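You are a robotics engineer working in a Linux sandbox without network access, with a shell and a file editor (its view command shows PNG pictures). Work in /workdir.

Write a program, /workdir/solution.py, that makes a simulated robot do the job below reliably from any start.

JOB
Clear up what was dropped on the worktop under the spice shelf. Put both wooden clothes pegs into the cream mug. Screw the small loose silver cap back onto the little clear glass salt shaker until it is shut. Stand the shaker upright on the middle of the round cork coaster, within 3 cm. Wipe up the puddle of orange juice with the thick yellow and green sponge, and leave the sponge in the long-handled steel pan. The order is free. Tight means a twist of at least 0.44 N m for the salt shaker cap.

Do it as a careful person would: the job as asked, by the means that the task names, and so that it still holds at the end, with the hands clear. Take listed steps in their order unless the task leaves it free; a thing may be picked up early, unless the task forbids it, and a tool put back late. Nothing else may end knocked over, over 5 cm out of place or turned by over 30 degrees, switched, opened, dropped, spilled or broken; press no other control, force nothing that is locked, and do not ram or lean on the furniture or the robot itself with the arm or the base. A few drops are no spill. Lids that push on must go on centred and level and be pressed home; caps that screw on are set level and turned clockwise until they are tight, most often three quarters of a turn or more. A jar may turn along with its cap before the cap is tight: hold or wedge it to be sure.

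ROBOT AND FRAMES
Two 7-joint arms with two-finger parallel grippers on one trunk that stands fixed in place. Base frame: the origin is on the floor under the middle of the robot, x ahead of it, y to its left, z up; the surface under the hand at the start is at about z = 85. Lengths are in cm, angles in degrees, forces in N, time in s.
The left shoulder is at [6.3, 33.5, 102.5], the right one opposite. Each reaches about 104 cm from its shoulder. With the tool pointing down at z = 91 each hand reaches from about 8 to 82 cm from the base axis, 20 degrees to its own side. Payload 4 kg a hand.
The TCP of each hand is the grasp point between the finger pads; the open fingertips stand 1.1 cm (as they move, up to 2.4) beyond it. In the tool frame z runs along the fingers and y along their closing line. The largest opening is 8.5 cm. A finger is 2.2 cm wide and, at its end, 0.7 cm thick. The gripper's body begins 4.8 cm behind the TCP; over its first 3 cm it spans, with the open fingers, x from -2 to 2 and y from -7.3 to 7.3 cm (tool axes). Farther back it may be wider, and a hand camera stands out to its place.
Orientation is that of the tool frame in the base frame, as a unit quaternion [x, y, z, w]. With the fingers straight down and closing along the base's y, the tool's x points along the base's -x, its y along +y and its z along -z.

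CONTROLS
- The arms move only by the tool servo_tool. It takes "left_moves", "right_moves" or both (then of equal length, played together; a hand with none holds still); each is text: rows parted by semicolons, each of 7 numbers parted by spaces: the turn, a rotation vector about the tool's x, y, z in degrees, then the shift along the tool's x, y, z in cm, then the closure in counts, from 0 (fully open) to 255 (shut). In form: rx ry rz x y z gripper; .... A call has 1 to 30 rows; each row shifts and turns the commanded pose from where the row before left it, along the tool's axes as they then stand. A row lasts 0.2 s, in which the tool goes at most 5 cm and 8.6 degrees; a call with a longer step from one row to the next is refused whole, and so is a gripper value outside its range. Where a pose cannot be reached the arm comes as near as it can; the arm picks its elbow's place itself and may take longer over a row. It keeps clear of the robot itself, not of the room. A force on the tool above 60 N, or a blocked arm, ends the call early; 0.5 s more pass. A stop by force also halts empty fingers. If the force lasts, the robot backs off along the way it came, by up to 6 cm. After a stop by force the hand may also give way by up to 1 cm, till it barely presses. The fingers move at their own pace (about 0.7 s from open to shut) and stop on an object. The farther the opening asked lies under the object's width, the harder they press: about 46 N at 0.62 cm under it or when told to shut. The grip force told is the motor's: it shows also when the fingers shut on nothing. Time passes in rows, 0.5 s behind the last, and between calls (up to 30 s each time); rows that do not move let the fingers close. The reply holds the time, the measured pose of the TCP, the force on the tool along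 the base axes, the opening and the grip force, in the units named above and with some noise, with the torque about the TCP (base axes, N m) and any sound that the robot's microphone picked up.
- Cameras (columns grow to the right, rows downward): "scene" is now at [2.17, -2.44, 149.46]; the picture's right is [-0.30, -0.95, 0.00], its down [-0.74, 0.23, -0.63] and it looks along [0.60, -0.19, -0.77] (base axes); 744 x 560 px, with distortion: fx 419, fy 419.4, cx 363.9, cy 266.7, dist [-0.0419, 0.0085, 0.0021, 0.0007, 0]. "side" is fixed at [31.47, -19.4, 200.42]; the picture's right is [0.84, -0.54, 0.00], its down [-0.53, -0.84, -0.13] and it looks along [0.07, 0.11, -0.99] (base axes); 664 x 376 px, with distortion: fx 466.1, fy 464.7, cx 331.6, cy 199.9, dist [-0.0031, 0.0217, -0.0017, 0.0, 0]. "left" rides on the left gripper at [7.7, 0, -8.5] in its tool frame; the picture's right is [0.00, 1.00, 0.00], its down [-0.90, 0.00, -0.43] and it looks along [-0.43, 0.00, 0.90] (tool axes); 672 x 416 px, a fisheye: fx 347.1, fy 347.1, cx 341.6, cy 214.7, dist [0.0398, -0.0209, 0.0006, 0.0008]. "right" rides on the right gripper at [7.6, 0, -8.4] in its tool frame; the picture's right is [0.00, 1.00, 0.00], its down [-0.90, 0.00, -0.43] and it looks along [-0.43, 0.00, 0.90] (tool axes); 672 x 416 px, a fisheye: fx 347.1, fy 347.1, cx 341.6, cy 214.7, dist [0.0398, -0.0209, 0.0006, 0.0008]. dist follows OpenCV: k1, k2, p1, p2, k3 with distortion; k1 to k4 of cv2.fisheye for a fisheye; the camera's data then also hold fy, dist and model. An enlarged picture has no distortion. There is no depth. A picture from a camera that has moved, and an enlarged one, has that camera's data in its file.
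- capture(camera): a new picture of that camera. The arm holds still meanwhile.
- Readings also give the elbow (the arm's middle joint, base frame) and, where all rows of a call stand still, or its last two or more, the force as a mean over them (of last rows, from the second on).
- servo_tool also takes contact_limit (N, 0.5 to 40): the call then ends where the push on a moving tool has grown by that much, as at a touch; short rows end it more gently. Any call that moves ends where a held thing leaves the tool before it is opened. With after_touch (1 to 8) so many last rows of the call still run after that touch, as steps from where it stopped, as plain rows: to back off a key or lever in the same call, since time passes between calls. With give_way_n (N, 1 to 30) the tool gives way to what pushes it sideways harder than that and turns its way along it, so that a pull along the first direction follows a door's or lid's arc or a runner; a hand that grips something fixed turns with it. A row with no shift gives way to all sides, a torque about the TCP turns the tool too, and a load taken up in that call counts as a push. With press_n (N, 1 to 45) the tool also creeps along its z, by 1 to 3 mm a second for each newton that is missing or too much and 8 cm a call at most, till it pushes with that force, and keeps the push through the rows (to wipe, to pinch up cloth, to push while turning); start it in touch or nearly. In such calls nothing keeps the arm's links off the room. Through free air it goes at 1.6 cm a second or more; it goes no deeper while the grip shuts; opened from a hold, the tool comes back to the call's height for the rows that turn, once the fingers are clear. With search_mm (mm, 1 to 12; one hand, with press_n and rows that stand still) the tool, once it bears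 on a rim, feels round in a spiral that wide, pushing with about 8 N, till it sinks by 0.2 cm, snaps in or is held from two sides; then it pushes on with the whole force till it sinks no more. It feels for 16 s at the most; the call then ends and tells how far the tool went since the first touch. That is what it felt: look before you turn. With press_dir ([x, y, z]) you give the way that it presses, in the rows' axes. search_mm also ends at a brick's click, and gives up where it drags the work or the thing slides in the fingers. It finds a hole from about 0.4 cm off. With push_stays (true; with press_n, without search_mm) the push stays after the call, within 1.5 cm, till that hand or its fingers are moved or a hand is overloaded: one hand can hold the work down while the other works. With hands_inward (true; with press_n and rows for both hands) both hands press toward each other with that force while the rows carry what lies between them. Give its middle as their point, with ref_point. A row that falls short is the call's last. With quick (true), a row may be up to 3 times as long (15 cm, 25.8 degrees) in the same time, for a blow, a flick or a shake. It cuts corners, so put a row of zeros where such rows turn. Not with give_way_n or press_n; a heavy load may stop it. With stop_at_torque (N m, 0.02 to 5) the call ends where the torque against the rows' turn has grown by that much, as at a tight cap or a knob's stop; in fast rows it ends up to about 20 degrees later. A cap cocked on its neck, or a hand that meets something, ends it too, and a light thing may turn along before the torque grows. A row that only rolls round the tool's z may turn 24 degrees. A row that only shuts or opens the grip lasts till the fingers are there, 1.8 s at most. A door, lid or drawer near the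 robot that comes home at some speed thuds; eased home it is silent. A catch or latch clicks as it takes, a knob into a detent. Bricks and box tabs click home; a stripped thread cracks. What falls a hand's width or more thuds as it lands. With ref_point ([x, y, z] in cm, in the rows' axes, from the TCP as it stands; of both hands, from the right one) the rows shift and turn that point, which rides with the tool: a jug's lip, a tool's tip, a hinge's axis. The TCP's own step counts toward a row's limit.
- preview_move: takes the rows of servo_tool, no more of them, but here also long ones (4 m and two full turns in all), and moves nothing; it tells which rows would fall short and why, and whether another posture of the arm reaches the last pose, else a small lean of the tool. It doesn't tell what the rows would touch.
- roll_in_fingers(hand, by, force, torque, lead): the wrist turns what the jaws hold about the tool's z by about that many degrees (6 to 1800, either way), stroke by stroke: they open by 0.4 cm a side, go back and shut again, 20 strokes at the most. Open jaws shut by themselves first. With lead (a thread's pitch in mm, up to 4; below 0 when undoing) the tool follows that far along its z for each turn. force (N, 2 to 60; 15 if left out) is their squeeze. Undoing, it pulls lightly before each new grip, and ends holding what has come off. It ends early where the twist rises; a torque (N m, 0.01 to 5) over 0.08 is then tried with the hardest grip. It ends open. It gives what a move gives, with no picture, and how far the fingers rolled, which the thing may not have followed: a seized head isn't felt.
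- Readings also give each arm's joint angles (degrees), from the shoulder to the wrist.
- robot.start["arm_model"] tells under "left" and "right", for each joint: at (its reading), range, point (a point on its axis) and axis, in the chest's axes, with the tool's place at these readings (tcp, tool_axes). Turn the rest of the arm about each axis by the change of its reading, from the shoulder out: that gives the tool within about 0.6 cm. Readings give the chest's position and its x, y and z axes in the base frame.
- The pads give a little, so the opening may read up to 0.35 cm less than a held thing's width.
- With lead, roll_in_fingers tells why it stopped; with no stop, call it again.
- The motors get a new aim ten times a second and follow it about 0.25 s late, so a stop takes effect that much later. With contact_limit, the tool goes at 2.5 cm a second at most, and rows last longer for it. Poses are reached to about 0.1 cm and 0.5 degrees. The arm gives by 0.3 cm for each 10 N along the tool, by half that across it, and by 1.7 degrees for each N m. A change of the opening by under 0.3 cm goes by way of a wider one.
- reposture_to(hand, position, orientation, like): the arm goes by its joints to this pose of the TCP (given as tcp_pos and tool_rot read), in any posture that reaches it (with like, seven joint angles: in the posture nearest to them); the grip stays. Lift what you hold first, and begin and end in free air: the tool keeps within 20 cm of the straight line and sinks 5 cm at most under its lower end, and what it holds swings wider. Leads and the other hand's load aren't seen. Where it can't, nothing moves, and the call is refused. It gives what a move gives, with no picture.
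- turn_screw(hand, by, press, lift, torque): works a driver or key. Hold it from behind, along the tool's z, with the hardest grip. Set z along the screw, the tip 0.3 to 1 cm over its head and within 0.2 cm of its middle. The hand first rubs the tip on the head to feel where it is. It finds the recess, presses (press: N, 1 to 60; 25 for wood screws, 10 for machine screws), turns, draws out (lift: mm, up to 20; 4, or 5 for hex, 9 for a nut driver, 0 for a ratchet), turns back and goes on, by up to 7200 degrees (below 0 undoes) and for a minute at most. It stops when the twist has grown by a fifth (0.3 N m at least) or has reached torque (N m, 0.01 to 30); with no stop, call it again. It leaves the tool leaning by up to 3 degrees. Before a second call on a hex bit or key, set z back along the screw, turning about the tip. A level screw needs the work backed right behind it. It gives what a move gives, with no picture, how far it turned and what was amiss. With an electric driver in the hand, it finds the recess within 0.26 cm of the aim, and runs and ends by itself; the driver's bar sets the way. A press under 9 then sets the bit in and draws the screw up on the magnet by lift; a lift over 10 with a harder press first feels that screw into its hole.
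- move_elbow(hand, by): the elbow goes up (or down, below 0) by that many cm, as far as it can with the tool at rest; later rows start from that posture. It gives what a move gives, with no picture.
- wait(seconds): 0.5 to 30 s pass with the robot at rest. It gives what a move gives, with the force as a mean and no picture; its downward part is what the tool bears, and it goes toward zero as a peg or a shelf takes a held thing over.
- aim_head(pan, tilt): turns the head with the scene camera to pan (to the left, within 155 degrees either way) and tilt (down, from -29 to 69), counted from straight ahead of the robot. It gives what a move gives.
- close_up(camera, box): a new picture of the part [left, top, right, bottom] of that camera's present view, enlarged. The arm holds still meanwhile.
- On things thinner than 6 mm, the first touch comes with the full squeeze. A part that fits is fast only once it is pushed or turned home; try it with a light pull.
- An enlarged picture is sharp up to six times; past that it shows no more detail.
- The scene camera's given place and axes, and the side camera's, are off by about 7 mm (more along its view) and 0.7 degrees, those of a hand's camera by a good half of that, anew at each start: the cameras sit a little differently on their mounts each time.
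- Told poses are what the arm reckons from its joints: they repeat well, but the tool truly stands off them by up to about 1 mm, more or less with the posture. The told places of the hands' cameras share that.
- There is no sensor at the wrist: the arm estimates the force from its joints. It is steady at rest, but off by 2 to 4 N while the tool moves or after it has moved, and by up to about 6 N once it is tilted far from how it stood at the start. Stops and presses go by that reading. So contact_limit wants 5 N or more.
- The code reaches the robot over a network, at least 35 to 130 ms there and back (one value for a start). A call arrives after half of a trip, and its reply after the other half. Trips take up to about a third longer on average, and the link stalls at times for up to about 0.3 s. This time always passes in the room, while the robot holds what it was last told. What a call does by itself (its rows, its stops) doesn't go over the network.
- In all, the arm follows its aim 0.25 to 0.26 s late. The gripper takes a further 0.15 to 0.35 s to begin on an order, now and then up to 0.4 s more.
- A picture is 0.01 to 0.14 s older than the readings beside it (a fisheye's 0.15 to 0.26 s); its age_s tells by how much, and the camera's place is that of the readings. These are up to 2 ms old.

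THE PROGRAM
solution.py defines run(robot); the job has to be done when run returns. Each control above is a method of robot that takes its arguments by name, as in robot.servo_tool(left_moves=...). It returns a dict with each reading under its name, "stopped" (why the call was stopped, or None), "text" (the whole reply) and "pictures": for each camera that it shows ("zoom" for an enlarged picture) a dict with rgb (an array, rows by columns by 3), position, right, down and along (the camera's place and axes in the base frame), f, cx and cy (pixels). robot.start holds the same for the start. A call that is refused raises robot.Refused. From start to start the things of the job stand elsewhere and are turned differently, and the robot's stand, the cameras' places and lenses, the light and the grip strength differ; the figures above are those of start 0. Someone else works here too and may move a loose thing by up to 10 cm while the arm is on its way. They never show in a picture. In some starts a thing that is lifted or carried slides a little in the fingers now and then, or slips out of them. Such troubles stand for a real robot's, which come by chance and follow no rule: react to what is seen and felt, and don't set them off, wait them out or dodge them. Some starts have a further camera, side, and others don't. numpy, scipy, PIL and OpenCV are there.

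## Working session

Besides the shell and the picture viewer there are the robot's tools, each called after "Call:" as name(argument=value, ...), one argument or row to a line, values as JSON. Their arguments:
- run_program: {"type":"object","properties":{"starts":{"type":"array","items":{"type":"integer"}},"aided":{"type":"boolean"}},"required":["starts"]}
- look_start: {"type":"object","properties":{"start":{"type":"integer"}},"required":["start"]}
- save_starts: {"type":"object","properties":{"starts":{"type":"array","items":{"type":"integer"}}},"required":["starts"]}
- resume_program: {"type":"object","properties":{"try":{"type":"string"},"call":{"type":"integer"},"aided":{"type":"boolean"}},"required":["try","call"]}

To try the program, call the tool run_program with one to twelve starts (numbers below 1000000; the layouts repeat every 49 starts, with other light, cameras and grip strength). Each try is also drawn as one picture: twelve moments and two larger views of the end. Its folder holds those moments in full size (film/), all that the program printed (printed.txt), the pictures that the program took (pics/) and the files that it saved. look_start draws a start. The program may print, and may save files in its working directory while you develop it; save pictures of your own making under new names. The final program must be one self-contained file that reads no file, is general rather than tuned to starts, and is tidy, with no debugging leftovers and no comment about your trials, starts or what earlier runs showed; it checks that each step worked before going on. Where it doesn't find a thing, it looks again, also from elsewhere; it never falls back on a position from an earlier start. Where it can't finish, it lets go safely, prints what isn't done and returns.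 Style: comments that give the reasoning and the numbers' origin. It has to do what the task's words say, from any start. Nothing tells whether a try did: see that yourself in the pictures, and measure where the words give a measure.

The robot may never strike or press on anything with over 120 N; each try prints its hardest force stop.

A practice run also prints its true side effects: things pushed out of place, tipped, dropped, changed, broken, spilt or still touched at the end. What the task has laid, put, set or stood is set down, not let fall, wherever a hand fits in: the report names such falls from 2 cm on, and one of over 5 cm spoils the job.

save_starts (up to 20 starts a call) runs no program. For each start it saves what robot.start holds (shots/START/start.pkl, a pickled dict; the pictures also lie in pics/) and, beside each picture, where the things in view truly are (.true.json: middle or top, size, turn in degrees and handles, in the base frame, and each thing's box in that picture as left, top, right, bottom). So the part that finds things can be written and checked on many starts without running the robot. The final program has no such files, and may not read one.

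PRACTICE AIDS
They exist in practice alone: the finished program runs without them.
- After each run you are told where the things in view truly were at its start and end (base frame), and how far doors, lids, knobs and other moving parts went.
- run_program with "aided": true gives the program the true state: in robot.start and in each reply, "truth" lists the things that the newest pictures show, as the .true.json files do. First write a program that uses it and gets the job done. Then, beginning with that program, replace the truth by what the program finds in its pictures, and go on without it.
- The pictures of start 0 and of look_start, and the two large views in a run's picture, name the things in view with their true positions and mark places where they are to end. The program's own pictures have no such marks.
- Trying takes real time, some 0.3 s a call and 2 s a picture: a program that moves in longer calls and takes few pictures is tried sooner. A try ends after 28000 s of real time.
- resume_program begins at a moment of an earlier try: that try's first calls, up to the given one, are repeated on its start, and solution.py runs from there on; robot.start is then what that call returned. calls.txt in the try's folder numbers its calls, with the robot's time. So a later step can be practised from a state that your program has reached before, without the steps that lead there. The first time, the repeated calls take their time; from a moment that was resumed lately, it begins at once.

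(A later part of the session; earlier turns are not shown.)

```bash
cd /workdir; cat src/50_motion.py; diff solution_052.py <(cat src/[0-9]*.py)
```

```text
# ---------------------------------------------------------------------------
# Planning and carrying out moves
# ---------------------------------------------------------------------------

class Trouble(Exception):
    """A step did not go as planned; the job looks again and retries it."""


NO_LOAD = np.zeros((0, 4))
PAD_SPHERES = 16  # the first spheres of hand_spheres() are the finger pads
FLAT = ("worktop", "pad", "coaster")


@dataclass
class Leg:
    """A straight move, with one end pose for each option that is weighed."""
    poses: np.ndarray
    opening: float
    load: np.ndarray = None  # spheres of what the hand holds, in the tool's frame
    touching: tuple = ()     # solids that the pads and the load may meet
    ignoring: tuple = ()     # solids that will be elsewhere by then
    margin: float = 0.25
    other: np.ndarray = None  # spheres of the other arm, if it will have moved by then
    lenient: bool = False     # whether part of the allowances for doubt is given up


@dataclass
class Plan:
    hand: str
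    option: int
    route: np.ndarray   # waypoints up to the first leg's end
    poses: np.ndarray   # each leg's end
    joints: np.ndarray  # the posture after the last leg
    opening: float      # of the fingers on the route
    cost: float


class Motion:
    """Plays moves through in a model of the arm before the robot makes them,
    since servo_tool does not keep the arm off the room."""

    TRAVEL_MARGIN = 1.0  # least clearance on the way; the lagging arm cuts corners
    COMFORT = 2.5        # more clearance than the margin plus this is worth nothing
    LEAST_SLACK = 8      # nearer to a joint's limit the arm swings its elbow in its own way

    def __init__(self, robot):
        self.robot = robot
        self.reading = dict(robot.start)
        self.arms = {hand: Arm(robot.start["arm_model"][hand], robot.start["chest position"],
                               robot.start["chest axes"]) for hand in HANDS}
        self.counts = {hand: counts_for(self.opening(hand)) for hand in HANDS}
        self.load = {hand: NO_LOAD for hand in HANDS}
        self.solids = lambda: []
        self.random = np.random.default_rng(0)

    # -- readings ----------------------------------------------------------

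    def call(self, control, **arguments):
        try:
            reply = getattr(self.robot, control)(**arguments)
        except self.robot.Refused as refusal:
            raise Trouble(f"{control} was refused: {refusal}") from None
        self.reading.update(reply)
        return reply

    def joints(self, hand):
        return np.array(self.reading[hand + "_joint angles"], float)

    def opening(self, hand):
        return self.reading[hand + "_opening"]

    def tool(self, hand):
        return (np.array(self.reading[hand + "_tcp_pos"], float),
                Rotation.from_quat(self.reading[hand + "_tool_rot"]).as_matrix())

    def pose(self, hand):
        return self.unwound(hand, pose_of(*self.tool(hand)), self.joints(hand)[6])

    def unwound(self, hand, poses, last_joint=0.0):
        """The last joint reads about the yaw less the arm's own heading, which
        tells how many whole turns belong in the yaw."""
        arm, poses = self.arms[hand], np.array(poses, float)
        wrist = poses[..., :3] + axes_of(poses) @ Arm.WRIST[:3] - arm.shoulder
        expected = np.degrees(np.arctan2(wrist[..., 1], wrist[..., 0])) + arm.axes[0, 2] * last_joint
        poses[..., 5] = expected + wrap(poses[..., 5] - expected)
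        return poses

    def body(self, hand, joints=None, opening=None):
        """The spheres (x, y, z, radius) of an arm with its load, by default as it stands."""
        spheres = np.vstack([hand_spheres(opening or self.opening(hand)), self.load[hand]])
        centres, radii = self.arms[hand].spheres((self.joints(hand) if joints is None else joints)[None], spheres)
        return np.c_[centres[0], radii]

    # -- planning ----------------------------------------------------------

    def gaps(self, hand, centres, radii, leg):
        """The least gap to each solid and to the other arm, for each set of
        spheres: pads, rest of the hand, load, and the links or just the last of them."""
        centres, radii = centres.astype(np.float32), radii.astype(np.float32)
        first_load, first_link = len(hand_spheres(0)), len(self.shape(leg))
        radii[first_link:] += Arm.ELBOW_DOUBT[len(Arm.LINKS) + first_link - len(radii):] * (0.7 if leg.lenient else 1)
        meant_to_touch = np.zeros(len(radii), bool)
        meant_to_touch[:PAD_SPHERES] = meant_to_touch[first_load:first_link] = True
        solids, lowest = self.solids(), (centres[..., 2] - radii).min(0)
        gaps = np.full((len(solids) + 1, len(centres)), 9.0, np.float32)
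        for gap, solid in zip(gaps, solids):
            near = lowest < solid.top + 4
            if solid.name in leg.touching:
                near &= ~meant_to_touch
            if near.any() and solid.name not in leg.ignoring:
                # The height of the worktop and of its mats is known far better than any other face.
                gap[:] = (solid.distance(centres[:, near]) - radii[near]).min(1) * (3 if solid.name in FLAT else 1)
                gap += leg.lenient * (3.0 if solid.name == "trunk" else 0.2)  # the robot avoids its trunk by itself
        other = (self.body(other_hand(hand)) if leg.other is None else leg.other).astype(np.float32)
        other, big = other[other[:, 3] > 0.8], radii > 0.8
        if len(other):
            squares = ((centres[:, big] ** 2).sum(-1)[..., None] + (other[:, :3] ** 2).sum(1)
                       - 2 * centres[:, big] @ other[:, :3].T)
            # The thick links are modelled more roughly than the fingers, and get more room.
            gaps[-1] = ((np.sqrt(np.maximum(squares, 0)) - 1.1 * other[:, 3]).min(2) - 1.1 * radii[big]).min(1) - 0.2
        return gaps

    def clearance(self, hand, centres, radii, leg):
        return self.gaps(hand, centres, radii, leg).min(0)

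    @staticmethod
    def shape(leg):
        return np.vstack([hand_spheres(leg.opening), NO_LOAD if leg.load is None else leg.load])

    def crowding(self, spare):
        """The cost of a clearance beyond the margin; none at all rules a move out."""
        return np.where(spare < 0, np.inf, 4 * np.maximum(0, 1 - spare / self.COMFORT) ** 2)

    def hand_costs(self, hand, legs):
        """A quick first weighing of the options, by the hand and the wrist alone and their reach."""
        cost = 0
        for leg in legs:
            spheres, axes = np.vstack([self.shape(leg), Arm.WRIST]), axes_of(leg.poses)
            centres = leg.poses[:, None, :3] + spheres[:, :3] @ axes.transpose(0, 2, 1)
            spare = self.clearance(hand, centres, spheres[:, 3], leg) - leg.margin
            # Upper arm and forearm together span 73.5 cm, folded up 24.
            span = np.linalg.norm(centres[:, -1] - self.arms[hand].shoulder, axis=1)
            cost = np.maximum(cost, self.crowding(spare) + np.where((span > 72.5) | (span < 26), np.inf, 0))
        return cost

    def play(self, hand, joints, start, leg, fine):
        """Follows a leg from the start poses: the postures at its end, the least
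        gap to each solid, and the least room that the joints had."""
        arm, spheres = self.arms[hand], self.shape(leg)
        count = int(np.ceil(steps_between(start, leg.poses, 1.0 if fine else 3.0, 7.0).max()))
        poses = start + np.linspace(0, 1, max(count, 1) + 1)[1:, None, None] * (leg.poses - start)
        trail = [joints]
        for pose, tool in zip(poses, axes_of(poses)):
            trail.append(arm.follow(trail[-1], tool, pose[:, :3]))
        trail = np.array(trail)
        gaps = self.gaps(hand, *arm.spheres(trail[1:].reshape(-1, 7), spheres), leg)
        # A start close to a limit is no fault as long as the move leads away from it.
        slack = arm.slack(trail[1:]) + np.maximum(3 * leg.lenient, self.LEAST_SLACK + 1 - arm.slack(joints))
        # Near a singular posture the joints whirl, and the model no longer holds.
        whirl = np.abs(np.diff(trail, axis=0)).max(2) > 25
        lost = np.linalg.norm(arm.forward(trail[-1])[3] - leg.poses[:, :3], axis=1) > 0.3
        return trail[-1], gaps.reshape(len(gaps), len(poses), -1).min(1), np.where(whirl | lost, -1, slack).min(0)

    def routes(self, hand, start, goal, scatter):
        """Pairs of waypoints between two poses: up, across and down at several
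        heights, with and without drawing back from under the shelf; or random."""
        def lifted(pose, height, back):
            inward = self.arms[hand].shoulder[:2] - pose[:2]
            inward *= back * np.clip(np.linalg.norm(inward) - 35, 0, 16) / np.linalg.norm(inward)
            return shifted(pose, *inward, max(0, height - pose[2]))

        if not scatter:
            return [(lifted(start, height, first), lifted(goal, height, second))
                    for height in (0, 100, 108) for first in (0, 1) for second in (0, 1)]
        pairs = []
        for _ in range(24):
            ends = [lifted(pose, self.random.uniform(92, 114), self.random.uniform(0, 1)) for pose in (start, goal)]
            for end in ends:
                end += self.random.normal(0, 1, 6) * [4, 6, 0, 15, 15, 20] * self.random.integers(2)
            pairs.append(tuple(ends))
        return pairs

    def plan(self, hand, legs, costs=0.0, after=None, earlier=None):
        """The best of the options, or None.  The first leg is reached by a route from where the
        arm stands, or from the end of the plan that it comes after.  An earlier plan's option is
        kept as long as it can be done, and work that has begun is not given up for a hair's breadth."""
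        costs = costs - 20.0 * (np.arange(len(legs[0].poses)) == (earlier.option if earlier else -1))
        plan = self.search(hand, legs, costs, after)
        if plan is None and (earlier or any(map(len, self.load.values()))):
            plan = self.search(hand, [replace(leg, lenient=True) for leg in legs], costs, after)
        return plan

    def search(self, hand, legs, costs, after):
        """Tries the most promising options first, and on plain routes before random ones.
        Before work is given up, the less promising ones are tried as well."""
        start, joints = (self.pose(hand), self.joints(hand)) if after is None else (after.poses[-1], after.joints)
        turns = self.unwound(hand, legs[0].poses) - legs[0].poses
        legs = [replace(leg, poses=leg.poses + turns) for leg in legs]
        legs[0] = replace(legs[0], margin=max(legs[0].margin, self.TRAVEL_MARGIN))
        first_guess = costs + self.hand_costs(hand, legs) + steps_between(start, legs[0].poses, 60, 150)
        order = [i for i in np.argsort(first_guess) if np.isfinite(first_guess[i])]
        batches = [(order[i:i + 10], False) for i in range(0, min(len(order), 40), 10)]
        batches += [(order[i:20:4], True) for i in range(min(len(order), 4))]
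        batches += [(order[i:i + 20], False) for i in range(40, min(len(order), 200), 20) if legs[0].lenient]
        for options, scatter in batches:
            tries = [(i, pair) for i in options for pair in self.routes(hand, start, legs[0].poses[i], scatter)]
            plan = self.best_of(hand, start, joints, legs, costs, tries)
            if plan:
                return plan
        return None

    def best_of(self, hand, start, joints, legs, costs, tries):
        options, vias = np.array([i for i, _ in tries]), np.array([pair for _, pair in tries])
        stages = [replace(legs[0], poses=vias[:, 0]), replace(legs[0], poses=vias[:, 1])]
        stages += [replace(leg, poses=leg.poses[options]) for leg in legs]
        # The arm may begin closer to a solid than the margin; it must then not come closer still.
        at_start = self.gaps(hand, *self.arms[hand].spheres(joints[None], self.shape(legs[0])), legs[0])
        alive, cost = np.arange(len(tries)), costs[options]
        poses, joints = np.tile(start, (len(tries), 1)), np.tile(joints, (len(tries), 1))
        for k, stage in enumerate(stages):
            stage = replace(stage, poses=stage.poses[alive])
            joints, gaps, slack = self.play(hand, joints, poses, stage, fine=k > 2)
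            spare = (gaps - (np.minimum(stage.margin, at_start - 0.1) if k < 2 else stage.margin)).min(0)
            cost = (cost + 0.5 * self.crowding(spare) + steps_between(poses, stage.poses, 60, 150)
                    + np.where(slack < self.LEAST_SLACK, np.inf, np.maximum(0, 1 - slack / 30) ** 2))
            keep = np.isfinite(cost)
            if not keep.any():
                return None
            alive, cost, joints, poses = alive[keep], cost[keep], joints[keep], stage.poses[keep]
        best = np.argmin(cost)
        ends = np.array([stage.poses[alive[best]] for stage in stages])
        return Plan(hand, options[alive[best]], ends[:3], ends[2:], joints[best], legs[0].opening, cost[best])

    # -- moving ------------------------------------------------------------

    def follow(self, hand, waypoints, speed=3.5, **limits):
        """Goes straight from waypoint to waypoint, at so many cm a row, with a row
        of rest at each.  Returns why the robot stopped early, if it did."""
        poses = [self.pose(hand)]
        for goal in np.atleast_2d(waypoints):
            start, count = poses[-1], int(np.ceil(steps_between(poses[-1], goal, speed, 7.0)))
            while count:
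                line = np.linspace(start, goal, count + 1)
                axes = axes_of(line)
                if np.linalg.norm(rotation_vector(axes[:-1].transpose(0, 2, 1) @ axes[1:]), axis=1).max() < 7.5:
                    poses += list(line[1:]) + [goal]
                    break
                count += 1
        return self.trace(hand, poses[1:], **limits)

    def trace(self, hand, poses, **limits):
        """One row for each pose.  A press is always straight down."""
        for first in range(0, len(poses), 30):
            part = np.array(poses[first:first + 30])
            position, axes = self.tool(hand)
            if "press_n" in limits:
                limits["press_dir"] = (-UP @ axes).tolist()
            rows = []
            for next_position, next_axes in zip(part[:, :3], axes_of(part)):
                rows.append(np.r_[rotation_vector(axes.T @ next_axes), (next_position - position) @ axes])
                position, axes = next_position, next_axes
            stopped = self.servo(hand, rows, **limits)
            if stopped:
                return stopped
            miss = 0 if "press_n" in limits else steps_between(self.pose(hand), part[-1], 0.8, 2.5)
            # An arm that began under load springs back by up to a centimetre, which one more row makes up.
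            if miss > 2.5 or (miss > 1 and (len(poses) == 1 or self.trace(hand, part[-1:], **limits))):
                return "the arm fell short"
        return None

    def servo(self, hand, rows, **limits):
        text = "; ".join(" ".join(f"{value:.4f}" for value in row) + f" {self.counts[hand]}" for row in rows)
        return self.call("servo_tool", **{hand + "_moves": text}, **limits)["stopped"]

    def go(self, hand, waypoints, speed=3.5, **limits):
        stopped = self.follow(hand, waypoints, speed, **limits)
        if stopped:
            raise Trouble(f"the {hand} hand was stopped: {stopped}")

    def set_fingers(self, hand, opening):
        self.counts[hand] = counts_for(opening)
        self.servo(hand, [np.zeros(6)])
        return self.opening(hand)

    def travel(self, hand, poses, costs=0.0):
        """Goes to the best of some poses in free air.  False if none can be reached."""
        plan = self.plan(hand, [Leg(np.atleast_2d(poses), self.opening(hand), self.load[hand])], costs)
        if plan:
            self.go(hand, plan.route)
        return plan is not None

    def straighten(self, hand):
        """Rows let the upper arm twist bit by bit, until the elbow hangs out
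        sideways.  High in free air the joints can be set right on the spot:
        elbow up, and the wrist in the middle of its range."""
        arm, pose, joints = self.arms[hand], self.pose(hand), self.joints(hand)
        if abs(joints[2]) < 25 or pose[2] < 105 or len(self.load[hand]):
            return
        pose[5] = bearing(pose[:2] - arm.shoulder[:2])
        like, leg = arm.elbow_up(pose), Leg(pose[None], self.opening(hand))
        way = np.linspace(joints, like, 30)
        if self.clearance(hand, *arm.spheres(way, self.shape(leg)), leg).min() > self.TRAVEL_MARGIN:
            self.call("reposture_to", hand=hand, position=pose[:3].tolist(), like=like.tolist(),
                      orientation=Rotation.from_matrix(axes_of(pose)).as_quat().tolist())


def other_hand(hand):
    return HANDS[1 - HANDS.index(hand)]
1321,1322c1321,1322
<         """A view of a place from above, by the nearer hand that gets there, and
<         from another side than the earlier views."""
---
>         """A view of a place by the nearer hand that gets there, from another side than
>         the earlier views.  It is slanted if it can be, for from above the glass shows no sides."""
1324c1324
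<         options = [(make_pose(xy - (3 + lean / 3) * heading(yaw), 103, yaw, lean), abs(yaw) / 60)
---
>         options = [(make_pose(xy - (3 + lean / 3) * heading(yaw), 103, yaw, lean), abs(yaw) / 60 + (40 - lean) / 3)
1502c1502
<             agreeing = [pair for pair in faint if np.linalg.norm(pair[1].xy - shaker.xy) < (1.0 if lying(shaker) else 0.5)]
---
>             agreeing = [pair for pair in faint if np.linalg.norm(pair[1].xy - shaker.xy) < (1.0 if lying(shaker) else 0.7)]
```

```bash
cd /workdir; cat src/20_arm.py; cat src/65_glass.py; tail -40 solution.py
```

```text
# ---------------------------------------------------------------------------
# The robot's shape and kinematics
# ---------------------------------------------------------------------------

FULL_OPENING = 8.53  # as read with the gripper at 0 counts; it is linear down to 255


def counts_for(opening):
    return int(np.clip(round(255 * (1 - opening / FULL_OPENING)), 0, 255))


def tip_reach(opening):
    """How far the fingertips stand beyond the TCP.  The fingers swing on
    5.75 cm links, which gives the stated 1.1 cm when open and 2.4 near shut."""
    return np.sqrt(5.75 ** 2 - (3.7 - (FULL_OPENING - opening) / 2) ** 2) - 3.3


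def hand_spheres(opening):
    """Spheres (x, y, z, radius; tool frame) that fill the hand: the task's
    measures of fingers, body and camera, and the wrist as pictures show it."""
    tip, pad = tip_reach(opening), opening / 2
    knuckle = pad + 2.55
    side = [(0.7, pad + 0.4, tip - back, 0.42) for back in (0.4, 1.2, 2.1, 3.0)]
    side += [(0.5, pad + 0.9, tip - 2.9, 0.65), (1.2, pad + 0.8, tip - 4.45, 0.85),
             (0.8, knuckle, tip - 5.1, 0.8), (1.2, (pad + 2.1) / 2, (tip - 12.2) / 2, 0.95)]
    spheres = [(sx * x, sy * y, z, r) for x, y, z, r in side for sx in (-1, 1) for sy in (-1, 1)]
    for sy in (-1, 1):
        spheres += [(0, sy * (knuckle + 5.4) / 2, -5.6, 1.3), (0, sy * (4.4 + pad / 3), -7.8, 1.6),
                    (0, sy * 2.0, -8.4, 2.5), (5.4, sy * 2.4, -15.5, 2.7)]
    spheres += [(7.7, 0, -8.5, 2.1), (5.0, 0, -10.5, 1.8), (-3.7, 0, -12.0, 1.5),
                (0, 0, -11.5, 3.9), (0, 0, -15.0, 4.4), (0, 0, -19.0, 4.5),
                (0, 0, -23.0, 4.5), (0, 0, -27.0, 5.0)]
    return np.array(spheres, float)


class Arm:
    """Kinematics from robot.start["arm_model"], for many postures at once."""

    WRIST = np.array([0, 0, -31, 5.8])  # the sphere round joint 6, in the tool's frame
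    # Spheres along shoulder - elbow - wrist: (link, share of its length, radius).
    LINKS = ([(0, s, 5.6) for s in (0.15, 0.3, 0.45, 0.6, 0.75, 0.88)] + [(1, 0.0, 7.0)]
             + [(1, s, 5.3) for s in (0.2, 0.4, 0.6, 0.8)] + [(1, 1.0, WRIST[3])])
    # The arm picks its elbow's place itself, up to 2.5 cm from where follow() puts it.
    ELBOW_DOUBT = np.array([2.5 * (1 - share if link else share) for link, share, _ in LINKS], np.float32)

    def __init__(self, model, chest_position, chest_axes):
        chest = np.array(chest_axes, float)
        self.at = np.array(model["at"], float)
        self.range = np.array(model["range"], float)
        self.points = np.array(model["point"]) @ chest + chest_position
        self.tcp = np.array(model["tcp"]) @ chest + chest_position
        self.tool = (np.array(model["tool_axes"]) @ chest).T
        axes = np.array(model["axis"]) @ chest
        self.axes = axes / np.linalg.norm(axes, axis=1, keepdims=True)
        self.cross = np.array([np.cross(np.eye(3), axis) for axis in self.axes])
        self.shoulder = self.points[1]

    def forward(self, joints):
        """For (n, 7) angles: joint points, joint axes, tool axes and TCP."""
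        angles = np.radians(joints - self.at)[..., None, None]
        turns = np.eye(3) + np.sin(angles) * self.cross + (1 - np.cos(angles)) * (self.cross @ self.cross)
        total = np.broadcast_to(np.eye(3), (len(joints), 3, 3))
        points, axes = [np.broadcast_to(self.points[0], (len(joints), 3))], []
        for i, link in enumerate(np.diff(np.vstack([self.points, self.tcp]), axis=0)):
            axes.append(total @ self.axes[i])
            total = total @ turns[:, i]
            points.append(points[-1] + total @ link)
        return np.stack(points[:7], 1), np.stack(axes, 1), total @ self.tool, points[7]

    def follow(self, joints, tool, tcp, rounds=2):
        """Moves the joints to the given tool poses by the least change, which is
        how servo_tool places the elbow while no joint is at its limit."""
        for _ in range(rounds):
            points, axes, now, at = self.forward(joints)
            # Metres and radians weigh the same.
            jacobian = np.concatenate([np.cross(axes, at[:, None] - points) / 100, axes], 2)
            error = np.concatenate([(tcp - at) / 100, np.cross(now, tool, axis=1).sum(2) / 2], 1)
            normal = jacobian.transpose(0, 2, 1) @ jacobian + 1e-4 * np.eye(6)
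            joints = joints + np.degrees(jacobian @ np.linalg.solve(normal, error[..., None]))[..., 0]
        return joints

    def spheres(self, joints, hand):
        """Centres (n, m, 3) and radii (m) of the hand's spheres and the links'."""
        points, _, tool, tcp = self.forward(joints)
        bones = points[:, [1, 3, 5]]
        links = [bones[:, i] + share * (bones[:, i + 1] - bones[:, i]) for i, share, _ in self.LINKS]
        centres = np.concatenate([tcp[:, None] + hand[:, :3] @ tool.transpose(0, 2, 1), np.stack(links, 1)], 1)
        return centres, np.r_[hand[:, 3], [radius for _, _, radius in self.LINKS]]

    def slack(self, joints):
        """Degrees to the nearest joint limit.  An elbow that is nearly straight
        counts as one, for the arm then has no reach left."""
        room = np.minimum(joints - self.range[:, 0], self.range[:, 1] - joints)
        return np.minimum(room.min(-1), joints[..., 3] - 12)

    def elbow_up(self, pose):
        """The posture for a pose with the elbow straight above the arm's line
        and the wrist furthest from its limits."""
        tool, tcp = axes_of(pose)[None], pose[None, :3]
        wrist = tcp[0] + tool[0] @ self.WRIST[:3] - self.shoulder
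        seeds = np.array([[bearing(wrist) * self.axes[0, 2], 15, 0, 85, 0, 70, roll] for roll in (-120, 0, 120)], float)
        for _ in range(25):
            seeds = self.follow(seeds, tool, tcp, 1)
            seeds[:, 0] -= 0.5 * seeds[:, 2]  # trade the upper arm's twist for the first joint
            seeds[:, 2] *= 0.5
        seeds = wrap(self.follow(seeds, tool, tcp, 4))
        return seeds[np.argmax(self.slack(seeds) - 100 * np.linalg.norm(self.forward(seeds)[3] - tcp, axis=1))]


# ---------------------------------------------------------------------------
# Obstacles
# ---------------------------------------------------------------------------

@dataclass
class Solid:
    """An upright prism over a rounded rectangle; with a wall, only its rim."""
    name: str
    xy: np.ndarray
    top: float
    half: tuple = (0.0, 0.0)
    radius: float = 0.0
    yaw: float = 0.0
    wall: float = 0.0
    bottom: float = 0.0

    def beside(self, points):
        """Signed distance from the outline, as seen from above."""
        offset = points[..., :2] - np.asarray(self.xy, points.dtype)
        c, s = heading(self.yaw).astype(points.dtype)
        u = np.abs(offset[..., 0] * c + offset[..., 1] * s) - float(self.half[0])
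        v = np.abs(offset[..., 1] * c - offset[..., 0] * s) - float(self.half[1])
        return np.hypot(np.maximum(u, 0), np.maximum(v, 0)) + np.minimum(np.maximum(u, v), 0) - self.radius

    def distance(self, points):
        flat = self.beside(points)
        if self.wall:
            flat = np.maximum(flat, -flat - self.wall)
        rise = np.maximum(points[..., 2] - float(self.top), float(self.bottom) - points[..., 2])
        return np.hypot(np.maximum(flat, 0), np.maximum(rise, 0)) + np.minimum(np.maximum(flat, rise), 0)

    def at(self, xy, bottom):
        return replace(self, xy=np.asarray(xy, float), bottom=bottom, top=self.top - self.bottom + bottom)

    def filling(self):
        """Spheres (x, y, z, radius) that fill the solid."""
        extent = np.r_[np.add(self.half, self.radius), (self.top - self.bottom) / 2]
        size = extent.min()
        ticks = [np.linspace(-span, span, int(np.ceil(1.4 * span / size)) + 1) for span in extent - size]
        centres = np.array(list(itertools.product(*ticks))) @ rotation([0, 0, -self.yaw])
        centres += np.r_[self.xy, (self.top + self.bottom) / 2]
        centres = centres[self.beside(centres) < 0.2 - size]
        return np.c_[centres, np.full(len(centres), size)]


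def block(name, x, y, z):
    return Solid(name, np.array([np.mean(x), np.mean(y)]), z[1], (np.ptp(x) / 2, np.ptp(y) / 2), bottom=z[0])


# ---------------------------------------------------------------------------
# Seeing the glass shaker
#
# Clear glass is all but invisible in plain pictures.  Enlarged to 25 pixels a
# centimetre or more, though, the marble's veins are soft while the glass still
# has hair-thin edges, and those are matched with the outline it should have.
# ---------------------------------------------------------------------------

# The shaker's outer radius at heights over its foot, fitted to those edges.
SHAKER_PROFILE = np.array([(0.25, 2.08), (0.9, 2.06), (1.6, 2.0), (2.5, 1.94), (3.5, 1.9), (4.5, 1.86),
                           (5.2, 1.8), (5.8, 1.68), (6.4, 1.53), (7.0, 1.49), (7.8, 1.47)])

SHUT = shape("shaker", 8.2, radius=2.1)        # with its cap screwed home
LYING = shape("shaker", 4.2, (2.0, 0.0), 2.1)  # fallen over; the yaw points from foot to neck
# Lying, its middle is this high, and its axis dips by so many degrees towards the slimmer neck.
LYING_HEIGHT, LYING_DIP = 1.94, 2.0


def lying(solid):
    return solid.name == "shaker" and solid.half[0] > 0


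def fine_edges(view):
    """Like edge_field, but in the picture itself, for its finest detail only, and
    measured against the grain and the veins round about."""
    light = np.sqrt(view.rgb.mean(2) + 5)
    down, right = np.gradient(blur(light, 0.6) - blur(light, 1.5))
    energy = blur(right * right + down * down, 1.3)
    grain = np.exp(blur(np.log(energy + 1e-9), 15))
    edges = blur(np.dstack([right * right - down * down, 2 * right * down]), 1.3) / (energy + 2.5 * grain)[..., None]
    return np.where(view.free[..., None] > 0, edges, np.nan).astype(np.float32)


def outline_votes(view, edges, centres, axis, radius, taper=0.0, angle=None, side=1):
    """How well the picture's edges follow a body of revolution at one of its rings:
    where the line of sight grazes it on one side, or at an angle from its near point."""
    sight = view.position - centres
    along = (sight * axis).sum(-1, keepdims=True)
    inward = sight - along * axis
    distance = np.linalg.norm(inward, axis=-1, keepdims=True) + 1e-6
    inward /= distance
    across = np.cross(axis, inward)
    if angle is None:
        cos = np.clip((radius - taper * along) / distance, -0.95, 0.95)
        sin = side * np.sqrt(1 - cos ** 2)
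    else:
        cos, sin = heading(angle)
    normal = cos * inward + sin * across
    tangent = axis - taper * normal if angle is None else cos * across - sin * inward
    pixels = view.project(centres + radius * normal)
    run = (view.project(centres + radius * normal + 0.1 * tangent) - pixels) @ [1, 1j]
    run = (run / (np.abs(run) + 1e-9)) ** 2
    column, row = np.clip(np.rint(pixels), 0, np.array(edges.shape[1::-1]) - 1).astype(int).T
    found = edges[row, column]  # the picture's border is NaN
    return -found[..., 0] * run.real - found[..., 1] * run.imag


def shaker_probes(capped):
    """Where to look for edges: along the shaker's two sides, its foot, and its lip or the cap's rims."""
    heights = np.arange(1.0, 6.7 if capped else 7.1, 0.33)
    radii = np.interp(heights, *SHAKER_PROFILE.T)
    tapers = np.minimum(-np.gradient(radii, heights), 0.15)
    sides = [[(h, dict(radius=r, taper=t, side=side)) for h, r, t in zip(heights, radii, tapers)] for side in (1, -1)]
    foot = [(0.25, dict(radius=2.08, angle=angle)) for angle in range(-75, 76, 15)]
    if capped:
        return sides + [foot, [(h, dict(radius=1.8, angle=angle)) for h in (6.9, 8.1) for angle in range(-60, 61, 20)]]
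    return sides + [foot, [(7.8, dict(radius=1.47, angle=angle)) for angle in range(110, 251, 14)]]


def shaker_score(view, edges, feet, axis, parts, stride=1):
    """A geometric mean over the parts, so that a few strong edges of some other thing
    don't pass for the whole outline.  A hidden part counts as a poor one."""
    logs = []
    for probes in parts:
        votes = np.array([outline_votes(view, edges, feet + height * axis, axis, **probe)
                          for height, probe in probes[stride // 2::stride]])
        seen = np.isfinite(votes).sum(0)
        mean = np.where(seen > 0.4 * len(votes), np.nansum(votes, 0) / np.maximum(seen, 1), 0.05)
        logs.append(np.log(np.maximum(mean, -0.05) + 0.1))
    return np.exp(np.average(logs, 0, (3, 3, 2, 2)[:len(parts)])) - 0.1


def shaker_near(solid, view, reach, known, capped):
    """Like search_near, for the shaker in an enlarged picture."""
    score = partial(shaker_score, view, fine_edges(view))
    return (lying_near if lying(solid) else standing_near)(solid, reach, known, score, shaker_probes(capped))


def standing_near(solid, reach, known, score, parts):
    best, xy = -1.0, solid.xy
    for span, step in ((reach, 0.1), (0.12, 0.03)):
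        feet = Grid.around(xy, span, step).at_height(solid.bottom).reshape(-1, 3)
        for other in known:
            feet = feet[other.beside(feet) > 1.5]
        if not len(feet):
            return -1.0, None
        # A third of the outline is enough to weed out most places.
        for stride in (3, 1):
            scores = score(feet, UP, parts, stride)
            feet, best = feet[np.argsort(-scores)[:300]], scores.max()
        xy = feet[0, :2]
    return best, solid.at(xy, solid.bottom)


def lying_near(solid, reach, known, score, parts):
    """The two sides alone give the line on which the shaker lies, and the ends then its place on it."""
    places = np.r_[solid.xy, 0.0][None]
    # Each round: spans and steps (along, across, yaw), the parts used, their stride, and the places kept.
    for spans, steps, used, stride, kept in (((reach, reach, 178), (1.2, 0.12, 4), 2, 4, 3000),
                                             ((0, 0, 0), (1, 1, 1), 2, 1, 150),
                                             ((1.2, 0.06, 2), (0.1, 0.06, 2), 4, 2, 20),
                                             ((0.1, 0.06, 1.5), (0.05, 0.03, 0.75), 4, 1, 1)):
        ticks = [np.arange(-span, span + step / 2, step) for span, step in zip(spans, steps)]
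        along, across, turn = (axis.reshape(-1, 1) for axis in np.meshgrid(*ticks))
        yaws = places[:, 2] + turn
        x, y = places[:, :2].T[:, None] + along * heading(yaws) + across * heading(yaws + 90)
        places = np.c_[x.ravel(), y.ravel(), yaws.ravel()]
        for other in known:
            places = places[other.beside(places) > 1.5]
        if not len(places):
            return -1.0, None
        axes = np.c_[heading(places[:, 2]).T, np.full(len(places), -np.radians(LYING_DIP))]
        feet = np.c_[places[:, :2], np.full(len(places), solid.bottom + LYING_HEIGHT)] - 4.0 * axes
        scores = score(feet, axes, parts[:used], stride)
        places = places[np.argsort(-scores)[:kept]]
    # With a yaw to choose as well, chance fits score a quarter higher than for the standing shaker.
    return 0.8 * scores.max(), replace(solid, xy=places[0, :2], yaw=places[0, 2])
            E = job.eyes
            st = dict(things={k: dict(vars(v)) for k, v in E.things.items()}, room=(E.room.back, E.room.side), mounts=E.mounts,
                      holds={h: dict(solid=dict(vars(v.solid)), pose=v.pose, width=v.width) for h, v in job.hands.holds.items()},
                      load=job.motion.load, juice=len(E.juice), wary=E.wary)
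        _pickle.dump(dict(n=s._n, name=name, args=args, reply=r, stack=stack, state=st, cpu=_time.process_time()), s._f); s._f.flush(); s._n += 1

    def __getattr__(s, name):
        def f(**args):
            try: reply = getattr(s._r, name)(**args)
            except s.Refused as e:
                s._put(name, args, dict(refused=str(e))); raise
            s._put(name, args, reply)
            return reply
        return f


def run(robot):
    np.set_printoptions(precision=2, suppress=True, linewidth=200)
    import builtins
    spy, n = _Spy(robot), [0]
    def say(*a):
        builtins.print("[%d]" % spy._n, *a)
        n[0] += str(a[0]).startswith("Trouble")
        if n[0] >= _LIMIT: raise SystemExit
    globals()["print"] = say
    try: _plain_run(spy)
    except SystemExit: pass
_LIMIT = 7
_LIMIT = 0
_seek = Eyes.seek
def _logged(self, solid, views, reach):
    merit, found = _seek(self, solid, views, reach)
    import builtins
    if solid.name == "shaker": builtins.print(views[0].camera, views[0].position.round(), round(merit, 2), found and found.xy.round(2))
    return merit, found
Eyes.seek = _logged
def _look_over(self):
    self.clear_hands(); self.eyes.survey(); self.motion.call("wait", seconds=0.5)
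    print("misses", dict(self.eyes.misses), {k: v.xy.round(1).tolist() for k, v in self.eyes.things.items()})
Job.look_over = _look_over
```

```bash
cd /workdir; ls runs | tail -20; for d in runs/053*; do echo == $d; cat $d/printed.txt; done; cat src/40_room.py | head -40
```

```text
050_start47
051_start39
051_start41
051_start46
052_start100
052_start103
052_start106
052_start109
052_start114
052_start116
052_start123
052_start48
052_start77
052_start88
052_start90
052_start95
053_start116
053_start123
053_start20
053_start77
== runs/053_start116
right [ 31. -20. 115.] 1.3 [31.54 -4.15]
right [ 27.  -7. 115.] 1.01 [31.53 -3.96]
[52] misses {} {'carton': [77.2, -22.8], 'bottle': [77.6, 9.9], 'pad': [37.1, 14.2], 'coaster': [29.4, -54.0], 'sponge': [29.1, -31.8], 'mug': [61.4, 14.9], 'pan': [72.4, -43.9], 'cap': [39.0, 1.2], 'peg 1': [32.7, -13.5], 'peg 2': [48.5, -3.9], 'shaker': [31.5, -4.1]}
== runs/053_start123
right [ 45. -14. 114.] 1.41 [ 61.88 -14.44]
[54] misses {} {'carton': [84.0, -18.9], 'bottle': [92.6, 10.1], 'pad': [44.0, 18.0], 'coaster': [47.7, -37.5], 'sponge': [43.7, -3.6], 'mug': [78.7, 23.6], 'pan': [72.9, -37.1], 'cap': [45.8, 5.0], 'peg 1': [59.6, 0.4], 'peg 2': [49.7, -29.2], 'shaker': [61.9, -14.4]}
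== runs/053_start20
left [ 37.   2. 114.] 0.57 [51.16  9.76]
left [ 31.  29. 114.] 0.16 [30.72 15.63]
[63] Trouble: the right hand was stopped: the arm fell short.
== runs/053_start77
left [ 26.  22. 114.] 2.46 [25.6  6.2]
[47] misses {} {'carton': [77.1, -16.7], 'bottle': [77.6, 15.0], 'pad': [37.1, 20.3], 'coaster': [37.2, -40.6], 'sponge': [30.2, -26.4], 'mug': [61.5, 21.1], 'pan': [58.9, -13.6], 'cap': [39.0, 7.3], 'peg 1': [36.8, 2.3], 'peg 2': [41.6, -11.4], 'shaker': [25.6, 6.2]}


# ---------------------------------------------------------------------------
# The room
# ---------------------------------------------------------------------------

@dataclass
class Room:
    """Where the wall behind the worktop (x) and the one on its right (y) stand."""
    back: float
    side: float

    @property
    def front(self):
        return self.back - 63  # the worktop's depth

    @classmethod
    def measure(cls, views):
        """The worktop is darker than the walls, so each wall's foot is the
        line along which the pictures most steadily get brighter outwards."""
        grid = Grid((10, 110), (-80, 30), 0.25)
        maps = [view.sample(grid.at_height(TABLE)) for view in views]

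        def border(axis, outwards, span, along):
            across, other = (grid.x, grid.y) if axis == 0 else (grid.y, grid.x)
            keep = (other > along[0]) & (other < along[1])
            votes, weight = np.zeros(len(across)), np.full(len(across), 0.2 * keep.sum())
            for rgb, seen in maps:
                light = np.moveaxis(np.log(rgb.mean(2) + 8), axis, 0)[:, keep]
                light = ndimage.uniform_filter(light, (5, 9))
                seen = ndimage.minimum_filter1d(np.moveaxis(seen, axis, 0)[:, keep], 13, axis=0)
                step = outwards * (np.roll(light, -3, 0) - np.roll(light, 3, 0))
                votes += (np.tanh(step / 0.4) * seen).sum(1)
                weight += seen.sum(1)
            score = np.where((across > span[0]) & (across < span[1]), votes / weight, -1)
            return float(across[np.argmax(score)])

        back = border(0, 1, (72, 107), (-45, 25))
        return cls(back, border(1, -1, (-77, -42), (back - 60, back - 3)))
```

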